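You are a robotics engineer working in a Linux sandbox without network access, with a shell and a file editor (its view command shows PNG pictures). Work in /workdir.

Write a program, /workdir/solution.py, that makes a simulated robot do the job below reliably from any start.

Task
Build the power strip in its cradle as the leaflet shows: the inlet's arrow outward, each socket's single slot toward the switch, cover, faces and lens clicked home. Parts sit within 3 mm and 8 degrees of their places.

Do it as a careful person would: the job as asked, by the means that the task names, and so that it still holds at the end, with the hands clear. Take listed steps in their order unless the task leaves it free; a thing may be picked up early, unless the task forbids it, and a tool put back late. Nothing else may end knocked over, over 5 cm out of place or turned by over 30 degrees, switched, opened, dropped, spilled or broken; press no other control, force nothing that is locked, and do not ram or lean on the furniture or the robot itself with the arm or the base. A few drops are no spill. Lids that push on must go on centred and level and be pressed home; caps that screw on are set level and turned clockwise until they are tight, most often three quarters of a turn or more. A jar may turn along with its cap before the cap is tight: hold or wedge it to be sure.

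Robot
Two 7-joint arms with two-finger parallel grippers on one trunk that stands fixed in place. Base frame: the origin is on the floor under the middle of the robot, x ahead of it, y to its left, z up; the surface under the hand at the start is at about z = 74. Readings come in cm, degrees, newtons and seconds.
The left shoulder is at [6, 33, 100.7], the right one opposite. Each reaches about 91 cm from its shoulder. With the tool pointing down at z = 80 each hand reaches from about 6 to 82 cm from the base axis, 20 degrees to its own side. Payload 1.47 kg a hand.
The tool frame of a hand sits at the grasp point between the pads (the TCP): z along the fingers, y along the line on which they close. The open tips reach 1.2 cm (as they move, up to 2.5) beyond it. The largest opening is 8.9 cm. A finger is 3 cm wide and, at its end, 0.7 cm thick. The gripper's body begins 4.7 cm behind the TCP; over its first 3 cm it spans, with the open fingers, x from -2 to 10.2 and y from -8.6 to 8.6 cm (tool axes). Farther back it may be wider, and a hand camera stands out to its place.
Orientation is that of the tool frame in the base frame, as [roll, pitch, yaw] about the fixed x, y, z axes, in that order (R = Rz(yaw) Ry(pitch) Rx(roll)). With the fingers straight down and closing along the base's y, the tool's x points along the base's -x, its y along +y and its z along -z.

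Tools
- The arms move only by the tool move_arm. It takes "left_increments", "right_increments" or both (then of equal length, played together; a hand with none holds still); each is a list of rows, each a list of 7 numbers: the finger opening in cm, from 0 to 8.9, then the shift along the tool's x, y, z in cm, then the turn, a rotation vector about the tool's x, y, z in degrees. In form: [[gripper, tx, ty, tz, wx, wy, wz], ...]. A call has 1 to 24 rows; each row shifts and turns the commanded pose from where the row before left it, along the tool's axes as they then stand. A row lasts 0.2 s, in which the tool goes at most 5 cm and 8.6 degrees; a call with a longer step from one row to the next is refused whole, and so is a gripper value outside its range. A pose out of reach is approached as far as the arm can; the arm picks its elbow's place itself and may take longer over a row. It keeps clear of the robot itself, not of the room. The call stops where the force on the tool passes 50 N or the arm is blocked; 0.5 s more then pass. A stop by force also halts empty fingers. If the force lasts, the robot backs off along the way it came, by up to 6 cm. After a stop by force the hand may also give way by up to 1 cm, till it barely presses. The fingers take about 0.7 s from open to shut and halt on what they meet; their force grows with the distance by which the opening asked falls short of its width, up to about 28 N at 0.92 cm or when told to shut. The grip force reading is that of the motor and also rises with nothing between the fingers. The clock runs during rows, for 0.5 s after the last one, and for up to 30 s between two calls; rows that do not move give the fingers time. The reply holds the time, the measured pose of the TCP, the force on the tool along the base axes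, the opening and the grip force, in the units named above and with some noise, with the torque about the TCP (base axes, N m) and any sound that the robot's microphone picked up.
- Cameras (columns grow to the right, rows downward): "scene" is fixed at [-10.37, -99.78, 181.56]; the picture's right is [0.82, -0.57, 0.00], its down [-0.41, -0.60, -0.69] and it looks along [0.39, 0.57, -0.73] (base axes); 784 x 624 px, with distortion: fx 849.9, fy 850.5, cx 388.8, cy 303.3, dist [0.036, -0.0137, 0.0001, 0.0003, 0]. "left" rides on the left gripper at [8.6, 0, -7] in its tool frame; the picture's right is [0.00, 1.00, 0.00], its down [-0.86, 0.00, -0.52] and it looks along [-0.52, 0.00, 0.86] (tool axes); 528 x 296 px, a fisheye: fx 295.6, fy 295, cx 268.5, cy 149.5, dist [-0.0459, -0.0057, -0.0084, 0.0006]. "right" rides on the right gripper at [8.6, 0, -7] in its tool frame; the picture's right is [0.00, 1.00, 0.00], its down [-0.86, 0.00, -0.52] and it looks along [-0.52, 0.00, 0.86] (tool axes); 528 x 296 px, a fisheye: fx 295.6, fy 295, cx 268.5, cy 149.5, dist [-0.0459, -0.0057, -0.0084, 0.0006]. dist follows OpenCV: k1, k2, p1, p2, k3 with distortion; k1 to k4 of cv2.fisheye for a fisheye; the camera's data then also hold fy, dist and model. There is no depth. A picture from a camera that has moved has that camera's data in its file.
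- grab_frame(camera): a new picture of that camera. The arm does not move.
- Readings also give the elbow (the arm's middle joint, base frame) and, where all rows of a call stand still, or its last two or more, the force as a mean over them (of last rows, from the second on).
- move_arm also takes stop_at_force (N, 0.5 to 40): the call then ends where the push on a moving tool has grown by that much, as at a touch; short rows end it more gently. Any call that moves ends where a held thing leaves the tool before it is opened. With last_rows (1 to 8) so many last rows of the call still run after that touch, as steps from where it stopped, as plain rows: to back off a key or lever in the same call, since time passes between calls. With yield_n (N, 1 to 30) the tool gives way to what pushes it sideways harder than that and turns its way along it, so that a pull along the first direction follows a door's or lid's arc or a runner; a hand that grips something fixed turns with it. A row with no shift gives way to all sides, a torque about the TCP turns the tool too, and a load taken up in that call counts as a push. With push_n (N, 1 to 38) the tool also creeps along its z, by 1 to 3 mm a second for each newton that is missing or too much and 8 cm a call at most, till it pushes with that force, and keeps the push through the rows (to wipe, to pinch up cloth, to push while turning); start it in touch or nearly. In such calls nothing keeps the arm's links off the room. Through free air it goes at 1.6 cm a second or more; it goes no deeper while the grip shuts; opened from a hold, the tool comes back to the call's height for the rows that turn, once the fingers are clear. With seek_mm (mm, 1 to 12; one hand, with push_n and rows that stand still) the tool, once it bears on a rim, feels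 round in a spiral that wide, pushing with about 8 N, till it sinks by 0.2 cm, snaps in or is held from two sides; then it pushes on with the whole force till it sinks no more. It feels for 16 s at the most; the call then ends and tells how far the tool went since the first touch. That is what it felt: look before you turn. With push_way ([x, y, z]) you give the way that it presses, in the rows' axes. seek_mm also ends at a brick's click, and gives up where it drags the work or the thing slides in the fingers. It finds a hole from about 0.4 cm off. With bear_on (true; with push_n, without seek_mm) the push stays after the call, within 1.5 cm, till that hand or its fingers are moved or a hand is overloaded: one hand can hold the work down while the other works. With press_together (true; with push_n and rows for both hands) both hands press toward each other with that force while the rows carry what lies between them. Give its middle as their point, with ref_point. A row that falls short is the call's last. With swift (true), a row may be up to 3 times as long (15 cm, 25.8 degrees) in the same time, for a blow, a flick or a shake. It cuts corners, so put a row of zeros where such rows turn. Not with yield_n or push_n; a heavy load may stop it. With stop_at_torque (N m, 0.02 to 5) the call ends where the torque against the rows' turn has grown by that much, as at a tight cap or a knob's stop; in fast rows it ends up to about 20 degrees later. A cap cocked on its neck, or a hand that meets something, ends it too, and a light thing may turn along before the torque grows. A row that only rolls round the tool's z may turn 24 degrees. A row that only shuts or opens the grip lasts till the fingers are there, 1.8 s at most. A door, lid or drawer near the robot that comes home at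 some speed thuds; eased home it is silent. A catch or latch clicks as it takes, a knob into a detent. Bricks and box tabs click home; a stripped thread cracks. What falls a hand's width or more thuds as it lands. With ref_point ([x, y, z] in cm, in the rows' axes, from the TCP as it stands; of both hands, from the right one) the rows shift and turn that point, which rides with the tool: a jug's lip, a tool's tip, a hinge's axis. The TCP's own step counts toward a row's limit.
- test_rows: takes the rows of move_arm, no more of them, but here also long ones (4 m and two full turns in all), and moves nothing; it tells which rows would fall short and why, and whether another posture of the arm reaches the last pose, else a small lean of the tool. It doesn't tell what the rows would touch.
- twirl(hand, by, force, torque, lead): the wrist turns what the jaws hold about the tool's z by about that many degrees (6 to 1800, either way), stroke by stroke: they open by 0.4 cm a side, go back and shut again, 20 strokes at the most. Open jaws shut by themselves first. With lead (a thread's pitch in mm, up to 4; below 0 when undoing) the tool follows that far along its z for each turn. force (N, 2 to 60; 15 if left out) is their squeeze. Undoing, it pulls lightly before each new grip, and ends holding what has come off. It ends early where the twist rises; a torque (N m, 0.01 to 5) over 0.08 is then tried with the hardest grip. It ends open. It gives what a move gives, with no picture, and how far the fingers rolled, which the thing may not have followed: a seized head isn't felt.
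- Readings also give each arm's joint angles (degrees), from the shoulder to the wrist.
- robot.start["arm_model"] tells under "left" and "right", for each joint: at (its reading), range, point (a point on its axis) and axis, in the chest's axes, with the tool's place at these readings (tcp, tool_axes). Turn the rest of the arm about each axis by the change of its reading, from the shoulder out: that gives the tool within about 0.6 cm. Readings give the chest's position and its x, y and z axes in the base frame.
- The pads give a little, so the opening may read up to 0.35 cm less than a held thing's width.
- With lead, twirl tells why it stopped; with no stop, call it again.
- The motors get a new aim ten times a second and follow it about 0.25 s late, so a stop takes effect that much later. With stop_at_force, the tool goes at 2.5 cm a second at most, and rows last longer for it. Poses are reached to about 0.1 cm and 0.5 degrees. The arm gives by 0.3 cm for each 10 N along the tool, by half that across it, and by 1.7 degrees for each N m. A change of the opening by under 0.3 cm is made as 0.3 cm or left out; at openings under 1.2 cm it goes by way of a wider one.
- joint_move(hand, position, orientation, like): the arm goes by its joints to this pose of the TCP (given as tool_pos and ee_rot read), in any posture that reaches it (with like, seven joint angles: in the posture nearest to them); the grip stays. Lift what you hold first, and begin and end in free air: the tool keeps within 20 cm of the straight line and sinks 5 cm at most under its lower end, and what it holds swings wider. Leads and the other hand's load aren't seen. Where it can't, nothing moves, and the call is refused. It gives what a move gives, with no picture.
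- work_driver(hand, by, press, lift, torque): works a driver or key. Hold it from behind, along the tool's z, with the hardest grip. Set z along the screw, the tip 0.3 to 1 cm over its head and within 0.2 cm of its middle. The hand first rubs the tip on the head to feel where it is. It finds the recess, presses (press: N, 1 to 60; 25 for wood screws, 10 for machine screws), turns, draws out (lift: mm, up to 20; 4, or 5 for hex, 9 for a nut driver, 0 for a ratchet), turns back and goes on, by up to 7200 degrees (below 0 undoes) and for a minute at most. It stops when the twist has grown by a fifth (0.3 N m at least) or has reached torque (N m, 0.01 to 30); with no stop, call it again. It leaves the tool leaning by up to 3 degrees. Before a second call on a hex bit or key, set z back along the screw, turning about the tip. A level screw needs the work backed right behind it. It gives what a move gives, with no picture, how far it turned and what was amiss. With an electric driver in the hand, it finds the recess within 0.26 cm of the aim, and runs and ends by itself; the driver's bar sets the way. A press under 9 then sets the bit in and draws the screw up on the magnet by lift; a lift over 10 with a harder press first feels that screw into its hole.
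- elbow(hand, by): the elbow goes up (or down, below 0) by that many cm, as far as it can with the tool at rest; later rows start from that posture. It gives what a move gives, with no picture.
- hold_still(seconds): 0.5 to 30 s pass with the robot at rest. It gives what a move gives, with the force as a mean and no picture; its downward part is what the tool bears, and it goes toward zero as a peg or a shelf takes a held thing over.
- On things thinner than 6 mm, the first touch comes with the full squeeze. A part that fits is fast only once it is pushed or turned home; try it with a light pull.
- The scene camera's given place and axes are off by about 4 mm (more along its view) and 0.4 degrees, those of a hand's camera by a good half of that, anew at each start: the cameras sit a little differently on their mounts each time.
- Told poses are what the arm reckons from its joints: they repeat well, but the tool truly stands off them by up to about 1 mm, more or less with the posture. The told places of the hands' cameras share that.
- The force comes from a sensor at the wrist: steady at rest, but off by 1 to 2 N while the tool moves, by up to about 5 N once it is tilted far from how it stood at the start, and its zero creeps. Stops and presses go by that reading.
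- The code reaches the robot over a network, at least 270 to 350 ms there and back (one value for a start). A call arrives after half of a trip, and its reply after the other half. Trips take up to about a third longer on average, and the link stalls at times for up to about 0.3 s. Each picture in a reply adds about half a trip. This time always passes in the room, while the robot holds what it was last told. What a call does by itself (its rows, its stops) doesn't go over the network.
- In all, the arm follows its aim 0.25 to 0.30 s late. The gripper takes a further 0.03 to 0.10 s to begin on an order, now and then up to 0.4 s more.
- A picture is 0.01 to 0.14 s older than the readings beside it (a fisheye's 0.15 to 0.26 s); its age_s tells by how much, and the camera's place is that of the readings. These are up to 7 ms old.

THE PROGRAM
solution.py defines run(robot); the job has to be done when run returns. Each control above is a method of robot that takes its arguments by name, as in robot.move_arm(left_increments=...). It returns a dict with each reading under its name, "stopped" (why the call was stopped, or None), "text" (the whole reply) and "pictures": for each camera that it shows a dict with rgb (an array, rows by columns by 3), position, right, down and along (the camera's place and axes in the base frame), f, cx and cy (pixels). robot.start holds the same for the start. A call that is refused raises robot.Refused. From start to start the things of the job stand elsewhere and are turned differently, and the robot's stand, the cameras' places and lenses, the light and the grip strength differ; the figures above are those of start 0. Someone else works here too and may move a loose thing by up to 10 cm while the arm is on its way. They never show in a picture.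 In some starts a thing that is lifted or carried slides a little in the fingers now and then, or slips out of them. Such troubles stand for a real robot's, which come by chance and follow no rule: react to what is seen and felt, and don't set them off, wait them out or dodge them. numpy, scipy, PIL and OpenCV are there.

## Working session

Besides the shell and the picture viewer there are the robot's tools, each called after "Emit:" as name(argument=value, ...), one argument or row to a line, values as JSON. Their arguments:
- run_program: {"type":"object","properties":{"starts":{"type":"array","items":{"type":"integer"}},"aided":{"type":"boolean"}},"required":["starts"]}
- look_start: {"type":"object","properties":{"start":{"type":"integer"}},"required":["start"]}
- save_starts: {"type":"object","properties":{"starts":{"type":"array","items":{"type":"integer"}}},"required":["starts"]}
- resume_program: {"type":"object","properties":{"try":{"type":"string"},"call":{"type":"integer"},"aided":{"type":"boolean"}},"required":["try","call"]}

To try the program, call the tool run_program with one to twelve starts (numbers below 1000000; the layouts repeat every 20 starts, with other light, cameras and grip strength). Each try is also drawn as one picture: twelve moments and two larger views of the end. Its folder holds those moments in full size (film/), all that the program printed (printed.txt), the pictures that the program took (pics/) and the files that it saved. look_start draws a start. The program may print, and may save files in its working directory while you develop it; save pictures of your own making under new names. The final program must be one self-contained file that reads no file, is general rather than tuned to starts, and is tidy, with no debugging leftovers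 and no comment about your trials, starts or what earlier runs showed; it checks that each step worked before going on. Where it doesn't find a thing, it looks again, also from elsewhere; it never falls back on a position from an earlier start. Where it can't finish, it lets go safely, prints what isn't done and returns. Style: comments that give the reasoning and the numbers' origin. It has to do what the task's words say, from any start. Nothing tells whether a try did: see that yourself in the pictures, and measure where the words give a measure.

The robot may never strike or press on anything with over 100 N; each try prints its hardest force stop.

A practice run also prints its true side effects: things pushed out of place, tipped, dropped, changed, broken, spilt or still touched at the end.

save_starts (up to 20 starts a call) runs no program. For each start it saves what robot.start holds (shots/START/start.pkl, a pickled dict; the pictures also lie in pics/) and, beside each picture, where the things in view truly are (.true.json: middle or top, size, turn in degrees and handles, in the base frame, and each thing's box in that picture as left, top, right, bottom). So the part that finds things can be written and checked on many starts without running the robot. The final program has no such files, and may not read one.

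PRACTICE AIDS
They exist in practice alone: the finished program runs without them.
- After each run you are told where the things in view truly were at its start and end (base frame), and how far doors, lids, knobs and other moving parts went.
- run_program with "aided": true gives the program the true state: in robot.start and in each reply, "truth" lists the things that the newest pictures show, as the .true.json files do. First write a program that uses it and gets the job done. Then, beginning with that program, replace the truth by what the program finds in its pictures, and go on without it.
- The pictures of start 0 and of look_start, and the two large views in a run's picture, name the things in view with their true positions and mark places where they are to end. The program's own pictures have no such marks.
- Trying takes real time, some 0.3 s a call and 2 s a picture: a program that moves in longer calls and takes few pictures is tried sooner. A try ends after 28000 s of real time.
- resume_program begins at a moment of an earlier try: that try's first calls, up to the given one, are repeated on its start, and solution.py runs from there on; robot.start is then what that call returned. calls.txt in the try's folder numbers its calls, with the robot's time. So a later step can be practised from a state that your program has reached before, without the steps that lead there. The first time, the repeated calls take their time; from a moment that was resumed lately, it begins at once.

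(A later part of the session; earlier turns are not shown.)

View /tmp/a.png

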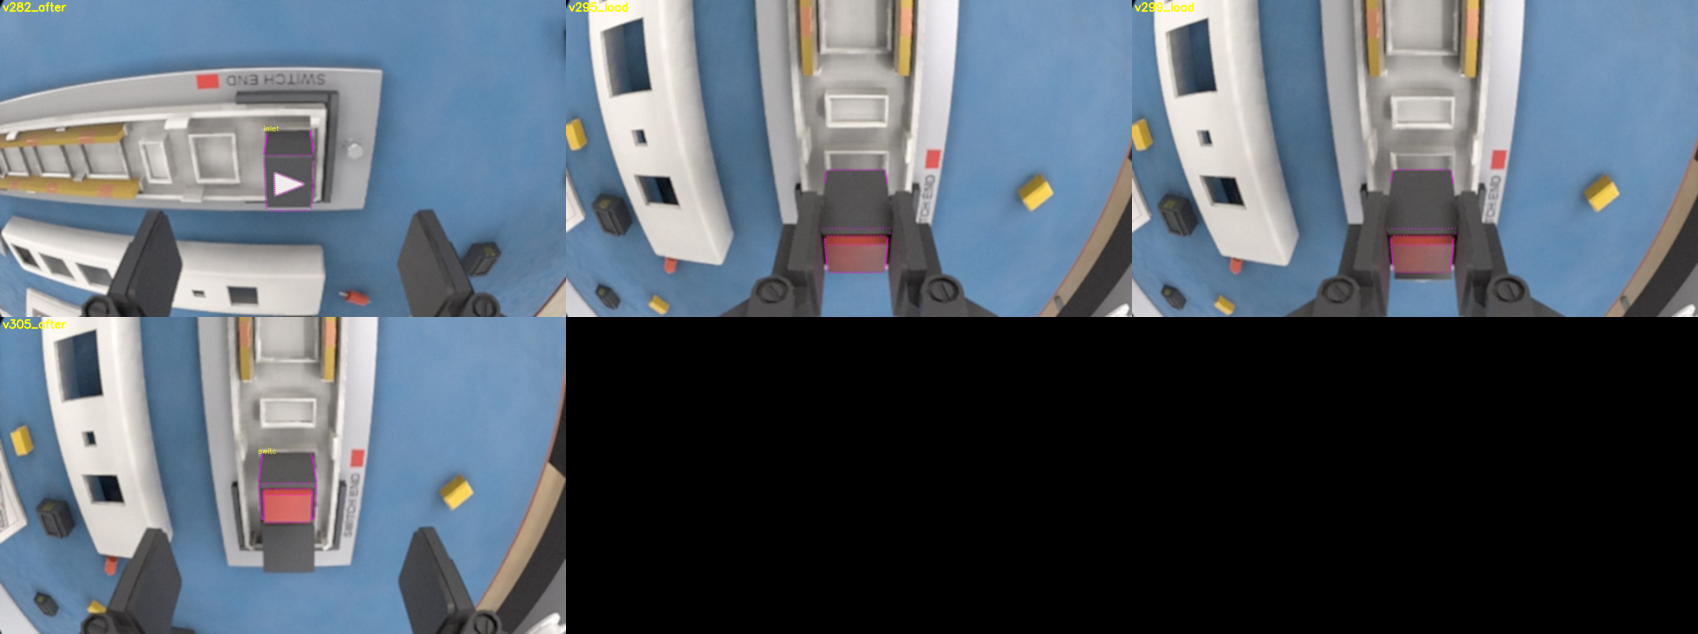

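```bash
cd /workdir && ls && wc -l src/* && cat dev/lg.sh && grep -n "" runs/037_start19/calls.txt | sed -n 262,302p | cut -c1-200
```

```text
__pycache__
dev
final_v1.py
mk.sh
pics
res.sh
runs
shots
solution.py
src
start0
    70 src/a_base.py
   293 src/b_vision.py
   227 src/c_parts.py
   420 src/d_find.py
   204 src/e_arm.py
   192 src/f_bench.py
   259 src/g_hands.py
   221 src/h_plan.py
   389 src/i_job.py
  2275 total
#!/bin/bash
# lg.sh RUN START [from line] [n]
grep -v "^    \.\|elbow\|^Trying again\|  thing \|calibrated\|stand \[\|swing\|^Looking" /workdir/runs/$(printf %03d $1)_start$2/log.txt | sed 's/np.float64//g; s/array//; s/\(\.[0-9][0-9]\)[0-9]*/\1/g; s/  */ /g' | cut -c1-150 | tail -n +${3:-1} | head -${4:-70}
262:262 694.6 s move_arm
263:263 696.1 s move_arm
264:264 702.0 s move_arm
265:265 704.8 s move_arm
266:266 706.4 s elbow
267:267 709.1 s move_arm
268:268 709.5 s grab_frame
269:269 712.5 s move_arm
270:270 715.8 s move_arm
271:271 717.2 s move_arm
272:272 717.6 s grab_frame
273:273 720.6 s move_arm
274:274 723.9 s move_arm
275:275 725.2 s move_arm
276:276 725.6 s grab_frame
277:277 729.0 s move_arm
278:278 732.5 s move_arm
279:279 733.8 s move_arm
280:280 735.1 s move_arm
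281:281 736.7 s move_arm
282:282 737.1 s grab_frame
283:283 739.2 s move_arm
284:284 742.7 s move_arm
285:285 746.2 s move_arm
286:286 747.6 s move_arm
287:287 752.8 s move_arm
288:288 753.2 s grab_frame
289:289 757.0 s move_arm
290:290 757.4 s grab_frame
291:291 759.0 s move_arm
292:292 760.6 s move_arm
293:293 763.3 s move_arm
294:294 766.0 s move_arm
295:295 766.4 s grab_frame
296:296 769.3 s move_arm
297:297 771.8 s move_arm
298:298 773.2 s move_arm
299:299 773.7 s grab_frame
300:300 776.5 s move_arm
301:301 780.7 s move_arm
302:302 782.1 s move_arm
```

```bash
cd /workdir && cat src/i_job.py
```

```text
# --------------------------------------------------------------------------------------------------
# The job
# --------------------------------------------------------------------------------------------------

# The leaflet's steps: what goes where, in the shell's frame.
STEPS = ([(SHELL, shift())]
         + [(RAIL, shift(RAIL_X, s * RAIL_Y, FLOOR)) for s in SIDES]
         + [(INLET, shift(INLET_X, 0, FLOOR)), (SWITCH, shift(SWITCH_X, 0, FLOOR)), (RESISTOR, shift(LAMP_X, 0, 1.15))]
         + [(BLOCK, shift(x, 0, FLOOR)) for x in SOCKETS[::-1]]
         + [(SHUTTER, shift(x, 0, FLOOR + 1.7)) for x in SOCKETS[::-1]]
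         + [(COVER, shift(0, 0, RIM))]
         + [(FACE, shift(x, 0, RIM + LID - 0.7)) for x in SOCKETS]
         + [(LENS, shift(LAMP_X, 0, RIM + LID - 0.66))])
CLICKS = (COVER, FACE, LENS)
DROP_IN = (SHELL, RESISTOR)  # these have play in their seats; all others are push fits
FIRM = 33.0  # newtons; leaves room under the 50 N stop for the jolt when a part slides in
HARD = 40.0  # for a catch that has not yet taken: the tightest need about 35
TRIES = 8  # for each step
# Where to try a part that misses its seat (tool's x and y). The pads centre it, so a miss is mostly along them.
NUDGES = 0.1 * np.array([(0, 0), (-1, 0), (1, 0), (0, 0), (0, 1), (0, -1), (-2, 0), (2, 0),
                         (-1, 1), (-1, -1), (1, 1), (1, -1)])
SOFTNESS = 0.07  # cm that the arm stays behind its aim for each newton


class Job(Planner):
    def __init__(self, robot):
        super().__init__(robot)
        self.refused = robot.Refused
        self.done = 0  # how many of the leaflet's steps
        self.strip = None  # the shell's frame: where it is to go, then where it is
        self.trims = {}  # for each hand and kind of part, the nudge with which the last one went in

    def look_closely(self, plan):
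        """From over the thing. Gives it as now seen, or None if it no longer lies like that."""
        arm, old = plan.arm, plan.thing
        kind = old.kind
        self.last_seen[kind.part] = old.middle
        arm.opening = plan.opening
        view = self.look_from(arm, self.raised(arm, old.pose @ plan.grasp, CLEAR + 5 * kind.long))
        self.bench.note(view, old)
        thing = min(self.bench.loose(kind.part), key=lambda t: norm(t.middle - old.middle), default=None)
        if thing is None or thing.kind is not kind or thing.might_be or norm(thing.middle - old.middle) > 2.5:
            return None
        view = view.behind(t for t in self.bench.things if t is not thing)
        if kind.stray and len(edge_support(view, thing)) < 20:  # hidden from here, but it has been seen from all round
            return thing
        thing.pose = fit_thing(thing, view, 0.4).pose
        dbg_view("close", view, [thing])  #D
        dbg("close", kind.name, thing.middle, heading(thing.pose), edge_support(view, thing).mean())  #D
        if not shows(view, thing):
            self.bench.things.remove(thing)
            return None
        period = 360 / kind.turns  # of the ways round that look alike, the one it was planned with
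        thing.pose = thing.pose @ turn(z=period * round(wrap(heading(old.pose) - heading(thing.pose)) / period))
        return thing if abs(wrap(heading(old.pose) - heading(thing.pose))) < 12 else None

    def grasp(self, plan):
        """Shut the fingers on the thing between them."""
        arm, thing = plan.arm, plan.thing
        least = min(plan.width, thing.kind.part.size.min()) if plan.action == "set down" else plan.width
        arm.grip(least - 1.2)
        self.bench.things.remove(thing)
        width = arm.width
        # The opening reads true to 0.05 cm; any more, and a wall of the shell may be pinched as well.
        if not max(least - 0.45, 0.15) < width < plan.width + (0.25 if thing.kind.stray else 0.12):
            arm.grip(max(plan.opening, width + RELEASE))
            raise Trouble(f"the fingers shut to {width:.1f} cm on the {thing.kind.name}")
        # The pads square the part up and centre it; along them it stays where it stood.
        x = untwist(inv(arm.pose) @ thing.pose @ plan.grasp)
        arm.load = thing, twist([x[0], 0, x[2], 0, x[4], 0]) @ inv(plan.grasp)
        arm.held_width, arm.snapped = min(width, least), False
        dbg("held", arm.width, x)  #D

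    def pick(self, plan):
        arm, thing = plan.arm, plan.thing
        T = thing.pose @ plan.grasp
        if norm((arm.aim - T)[:2, 3]) > 1.0 or norm(untwist(inv(arm.aim) @ T)[3:]) > 4:
            self.travel(arm, T)
        if arm.sink(T, TOUCH) > 0.3:
            raise Trouble(f"the fingers met something beside the {thing.kind.name}")
        view = arm.look().behind(t for t in self.bench.things if t is not thing)
        givers = [(hand_shape(round(giver.width, 1)), giver.pose) for giver in self.arms if giver.load]
        view.screens += givers
        if len(edge_support(view, thing)) > 20:  # from so low down a neighbour may hide it
            seen = fit_thing(thing, view, 0.5 if givers else 0.2)
            dbg_view("bottom", view, [seen])  #D
            dbg("bottom", seen.middle - thing.middle, heading(seen.pose) - heading(thing.pose), edge_support(view, seen).mean())  #D
            if shows(view, seen) and norm(seen.middle - thing.middle) < 0.8:
                thing.pose = seen.pose
            elif not thing.kind.stray:  # whose tilt is only roughly known, so that the fingers have to tell
                raise Trouble(f"the {thing.kind.name} is not between the fingers")
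        T = thing.pose @ plan.grasp
        if norm((arm.pose - T)[:3, 3]) > 0.2:
            arm.go(between(arm.aim, shift(z=0.3) @ T) + [T])
        if thing.kind.long and thing.kind.size[2] < 1.6:  # a fallen rail: the fingertips have to be on the table
            arm.sink(T, 3.0, beyond=0.4, step=0.1)
        self.grasp(plan)
        # A rail that fell into the shell may be wedged there, and would lift it. Sliding it to and fro on its
        # way out of the 0.8 cm deep clips turns the friction sideways, where the cradle takes it.
        if thing.kind is RAIL and any(gap(SHELL.shape, t.pose, RAIL.shape, thing.pose) < 0.2
                                      for t in self.bench.all_of(SHELL)):
            along = thing.pose[:2, 0]
            arm.go([shift(*0.35 * np.sin(i * np.pi / 2) * along, i / 30) @ arm.aim for i in range(1, 25)])

    def strip_offset(self, view):
        """How far the strip shows from where it is reckoned to be: the arm's own error, and the shell's play."""
        fixed = self.bench.fixed()
        marks = [t for t in fixed if t.kind is not CRADLE]
        if sum(len(edge_support(view.behind(u for u in fixed if u is not t), t)) for t in marks) < 40:
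            marks = fixed
        centre, back = shift(*view.tool[:3, 3]), inv(view.pose)

        def offset(x):
            return centre @ twist([x[0], x[1], 0, 0, 0, x[2]]) @ inv(centre)

        terms = [(view.behind(u for u in fixed if u is not t), t.kind.shape, lambda x, t=t: back @ offset(x) @ t.pose)
                 for t in marks]
        x, fit = fit_edges(terms, [0.1, 0.1, 0.2])
        dbg("strip", x, fit)  #D
        dbg_terms("strip", view, terms, x)  #D
        return offset(x)

    def sight_load(self, arm, view):
        """Bring up to date where the part is in the fingers.

        Sizes that are off by a hair make a small part seem nearer or farther, so only what it has moved
        across the line of sight counts.
        """
        thing, held = arm.load
        if thing.kind is RAIL:
            held = held @ shift(brass(view, Thing(RAIL, view.tool @ held)).slide)
        middle, back = shift(*apply(held, thing.kind.middle) * (0, 0, 1)), inv(view.pose) @ view.tool
        sight = (middle - inv(back))[:3, 3] * (1, 0, 1)
        sight /= norm(sight)

        def moved(x):
            return middle @ twist(x[:6] + x[6] * np.r_[sight, 0, 0, 0]) @ inv(middle) @ held

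        small = thing.kind.small
        terms = [(view, thing.kind.shape, lambda x: back @ moved(x))]
        still, fit = fit_edges(terms, [0.06, 0.05, 0.02, 0.2, 0.3, 0.2, 0.15 if small else 0.02], search=False)
        slid, better = fit_edges(terms, [0.3, 0.05, 0.3, 0.2, 3.0, 0.2, 0.02])
        across = np.cross(sight, slid[:3])[1]
        dbg("load", still, fit, slid, better, "across", across)  #D
        dbg_terms("load", view, terms, slid if better > fit + 0.07 else still)  #D
        if max(fit, better) < 0.3:
            raise Trouble(f"the {thing.kind.name} does not sit right in the fingers")
        stayed = better < fit + 0.07 or (small and abs(across) < 0.08 and abs(slid[4]) < 3)
        arm.load = thing, moved((still if stayed else slid) * (1, 1, 1, 1, 1, 1, 0))

    def sight(self, arm, goal):
        """The tool's pose that brings the part to its goal in the strip.

        One picture shows both the part in the fingers and the strip under it, so most errors cancel.
        """
        view = arm.look()
        self.sight_load(arm, view)
        thing, held = arm.load
        return self.strip_offset(view.behind([Thing(thing.kind, view.tool @ held)])) @ goal @ inv(held)

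    def let_go(self, arm):
        arm.load = None
        arm.grip(arm.width + RELEASE)
        arm.rise(4.0)

    def press(self, arm, T, force=FIRM):
        """Push down toward T till the force is reached. Gives how far above T the tool is then."""
        return arm.sink(T, force, beyond=0.5 + force * SOFTNESS, step=0.16)

    def seat(self, arm, T):
        """Set the part down at T, and push it home if it needs that. Gives how far it is still up, 0 if it is in."""
        kind = arm.load[0].kind
        touched = high = arm.sink(T, TOUCH, beyond=0.8, step=0.3)
        dbg("touch", kind.name, (arm.pose - T)[:3, 3], untwist(arm.pose @ inv(T))[3:], arm.force)  #D
        if kind not in DROP_IN and touched < 1.2:
            T = shift(*(arm.pose - T)[:2, 3]) @ T  # the seat's bevel has led the hand to the middle
            if touched > 0.5:  # on the rim: a harder push would end in a blow when it slides in
                high = self.press(arm, T, FIRM * 0.6)
            if high < 0.5 and not arm.snapped:
                high = self.press(arm, T, FIRM / 2 if kind is RAIL else FIRM)
            dbg("pressed", kind.name, (arm.pose - T)[:3, 3], untwist(arm.pose @ inv(T))[3:], arm.force)  #D
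        return high * (not arm.snapped and high > (0.5 if touched - high > 0.2 or kind is RESISTOR else 0.25))

    def inspect(self, arm, thing):
        """The thing in the strip as a picture shows it, and how far its worst corner is from its place."""
        arm.grip(OPEN)
        view = arm.look()
        there = Thing(thing.kind, self.strip_offset(view.behind([thing])) @ thing.pose)
        view = view.behind(self.bench.fixed())
        seen = fit_thing(there, view, 0.06, 0.25)
        if not shows(view, seen):
            seen = fit_thing(there, view, 0.4, 0.4)
        dbg("after", untwist(inv(there.pose) @ seen.pose), seen.apart(there), edge_support(view, seen).mean())  #D
        dbg_view("after", view, [seen])  #D
        return (seen, seen.apart(there)) if shows(view, seen) else (None, np.inf)

    def press_top(self, arm, thing):
        """Push the part down with the shut fingertips, which stand over it. Gives whether it is home.

        A part that rests on its catches is only 0.15 cm up, so for those the snap is what counts.
        """
        arm.grip(0.0)
        top = thing.pose[2, 3] + thing.kind.shape.high[2]
        T = shift(z=top - lowest(hand_shape(0.0), arm.aim)) @ arm.aim
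        high = arm.sink(T, TOUCH, beyond=0.5, step=0.3)
        for force in (HARD, HARD) if thing.kind in CLICKS else (FIRM,):
            if -0.4 < high < 0.8 and not arm.snapped:
                high = self.press(arm, T, force)
        dbg("press_top", high, arm.snapped)  #D
        arm.rise(3.0)
        return arm.snapped and abs(high) < 0.4 if thing.kind in CLICKS else abs(high) < 0.25

    def bring_home(self, arm, goal):
        """Carry the part to its goal and push it in; where it misses the seat, try a little to the side."""
        kind = arm.load[0].kind
        hover = shift(z=2.0 + (kind is COVER))
        T = goal @ inv(arm.load[1])
        self.travel(arm, T)
        if arm.sink(hover @ T, TOUCH) > 0.4:
            raise Trouble(f"the {kind.name} met something over its place")
        for nudge in self.trims.get((arm.hand, kind.name), 0.0) + NUDGES:
            T = self.sight(arm, goal) @ shift(*nudge)
            if not self.seat(arm, T):
                dbg("seated", kind.name, arm.hand, untwist(shift(*nudge) @ inv(T) @ arm.pose), nudge, wrap(heading(T) - heading(self.strip)))  #D
                self.trims[arm.hand, kind.name] = np.clip(nudge, -0.1, 0.1)
                return
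            arm.go(between(arm.aim, hover @ T, 1.0))
        raise Trouble(f"the {kind.name} does not go into its place")

    def insert(self, plan):
        arm, thing = plan.arm, Thing(plan.thing.kind, plan.goal)
        try:
            self.bring_home(arm, plan.goal)
        except Slip as slip:
            # Right over its seat it may have dropped in; a small part that falls far bounces off.
            off = slip.where - plan.goal[:3, 3]
            if norm(off[:2]) > 1.0 or thing.kind.small and off[2] > 3.0:
                raise
            print(f"Looking in its seat: {slip}")
            dbg("TROUBLE", slip, "over its seat")  #D
            arm.opening = plan.width + RELEASE
            arm.rise(max(0.0, 4.0 - off[2]))
            return self.confirm(arm, thing, pushed=False)
        self.let_go(arm)
        return self.confirm(arm, thing)

    def confirm(self, arm, thing, pushed=True):
        """Check the part that has just left the fingers in its place, and press it if in doubt."""
        kind = thing.kind
        seen, off = self.inspect(arm, thing)
        good = off < 0.35 and (arm.snapped if kind in CLICKS else pushed or kind is SHELL)
        # A push on the switch's top would work its rocker, and one on a part that fell askew would jam it.
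        if not good and kind not in DROP_IN + (SWITCH,) and (off < 0.45 or pushed and (kind is not RAIL or off < 1)):
            # A rail may be down under the fingers and still ride on a stop with its end.
            good = self.press_top(arm, thing) and (kind is not RAIL or self.inspect(arm, thing)[1] < 0.35)
        if not good:  # one picture does not tell how it lies there, so it will be searched for
            self.last_seen[kind] = thing.middle
            raise Trouble(f"the {kind.name} is not home")
        if kind is SHELL:
            thing.pose = self.strip = thing.pose @ twist(untwist(inv(thing.pose) @ seen.pose) * (1, 1, 0, 0, 0, 1))
        thing.loose = False
        self.bench.things.append(thing)

    def set_down(self, arm, goal):
        """Lower what the hand holds till it touches the table, and let go."""
        kind = arm.load[0].kind
        T = goal @ inv(arm.load[1])
        self.travel(arm, T)
        high = arm.sink(T, TOUCH, beyond=1.5)
        dbg("set down", kind.name, high, arm.force)  #D
        dbg_view("setdown", arm.look(), [])  #D
        self.let_go(arm)
        self.last_seen[kind.part] = goal[:3, 3]

    def put_aside(self, arm):
        """Set what the hand holds on the nearest free place, with the hand turned as it is."""
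        thing, held = arm.load
        for spot, angle in itertools.product(self.free_spots(arm.pose[:2, 3], thing.kind)[:150], (0, 45, -45, 90, -90)):
            goal = turn(z=angle) @ arm.pose @ held
            goal = shift(*spot - (*apply(goal, thing.kind.middle)[:2], lowest(thing.kind.shape, goal))) @ goal
            if (self.bench.clear_for(thing.kind, goal)
                    and self.hand_room(arm, goal @ inv(held), arm.width + RELEASE) > 1.0):
                return self.set_down(arm, goal)
        raise Trouble(f"there is no room to put the {thing.kind.name} down")

    def hand_over(self, plan, insertions):
        """Roll the long part over in the air and pass it to the other hand. Gives that hand's plan."""
        giver = plan.arm
        rolled = plan.goal @ plan.grasp
        level = rolled @ turn(x=90 * giver.side)
        onward = self.taker(plan, plan.thing.kind, insertions)
        self.travel(giver, level)
        try:
            giver.go(between(giver.aim, rolled))
            onward.thing.pose = giver.pose @ giver.load[1] @ inv(plan.goal) @ onward.thing.pose
            self.working, onward.arm.opening = onward.arm, onward.opening
            self.travel(onward.arm, shift(z=CLEAR) @ onward.thing.pose @ onward.grasp)
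            self.bench.things.append(onward.thing)
            self.pick(onward)
            giver.load = None
            giver.grip(giver.width + 1.5)
        finally:
            self.bench.forget([onward.thing])
            if onward.arm.load:  # draw the open fingers off the part, till there is room to roll back
                away = shift(*-15 * rolled[:3, 2])
                giver.go(between(giver.aim, away @ rolled) + between(away @ rolled, away @ level))
                self.working = giver
                self.park()
                self.working = onward.arm
            else:
                if self.working is onward.arm:
                    self.park()
                self.working = giver
                giver.go(between(giver.aim, level))
        return onward

    def fit_part(self, part, place):
        """One step of the leaflet, from wherever an earlier attempt has left off."""
        if self.working and self.working.load:
            self.put_aside(self.working)
        insertions = self.insertions(part, self.strip @ place)
        for _ in range(12):
            self.resolve_doubts()
            if len(self.bench.all_of(part)) < part.count:
                self.search(part, self.last_seen.get(part, self.strip[:3, 3]))
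                continue
            plan = self.plan(part, insertions)
            dbg("PLAN", plan.thing.kind.name, plan.action, plan.arm.hand, plan.thing.middle, "yaw", heading(plan.thing.pose @ plan.grasp), "lean", lean_of(plan.grasp), plan.width, plan.opening, plan.goal[:3, 3])  #D
            thing = self.look_closely(plan)
            plan = thing and self.pick_plan(thing, Ending(*plan[:6]))
            if not plan:
                continue
            self.pick(plan)
            if plan.action == "hand over":
                plan = self.hand_over(plan, insertions)
            if plan.action == "insert":
                return self.insert(plan)
            if plan.goal is None:
                self.put_aside(plan.arm)
                continue
            self.set_down(plan.arm, plan.goal)
            if plan.action == "set down" and not thing.kind.stray:
                self.bench.things.append(Thing(thing.kind, plan.goal, np.inf))  # to be found anew
        raise Trouble(f"the {part.name} could not be fitted")

    def attempt(self, action, *arguments):
        """Try again after a setback, up to TRIES times in all."""
        for left in range(TRIES)[::-1]:
            try:
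                return action(*arguments)
            except (Trouble, self.refused, ValueError) as trouble:  # the last: a fit that had nothing to work on
                dbg("TROUBLE", trouble, traceback.format_exc() if isinstance(trouble, ValueError) else "")  #D
                if self.working: dbg_view("trouble", self.working.look(), [])  #D
                if not left:
                    raise Trouble(trouble) from None
                print(f"Trying again: {trouble}")
                if isinstance(trouble, Slip):
                    self.last_seen[trouble.part] = trouble.where
        return None

    def build(self):
        if self.strip is None:  #D
            self.strip = self.attempt(self.take_stock).pose @ shift(z=PLATE)  #D
        #F self.strip = self.attempt(self.take_stock).pose @ shift(z=PLATE)
        while self.done < len(STEPS):
            dbg_state(self)  #D
            if self.done >= DEV_STEPS: return  #D
            self.bench.upset, self.tried = None, []
            self.attempt(self.fit_part, *STEPS[self.done])
            self.done += 1

    def withdraw(self):
        if self.working and self.working.load:
            self.put_aside(self.working)
        self.park()


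def run(robot):
    job = Job(robot)
    for action in (job.build, lambda: job.attempt(job.withdraw)):
        try:
            action()
        except Exception as trouble:  # whatever it was, the hands still let go and get clear
            dbg(traceback.format_exc())  #D
            print(f"Stopped: {trouble}")
    left = collections.Counter(kind.name for kind, _ in STEPS[job.done:])
    print("Not done: " + ", ".join(f"{name} ({n})" for name, n in left.items()) if left else "The strip is built.")
```

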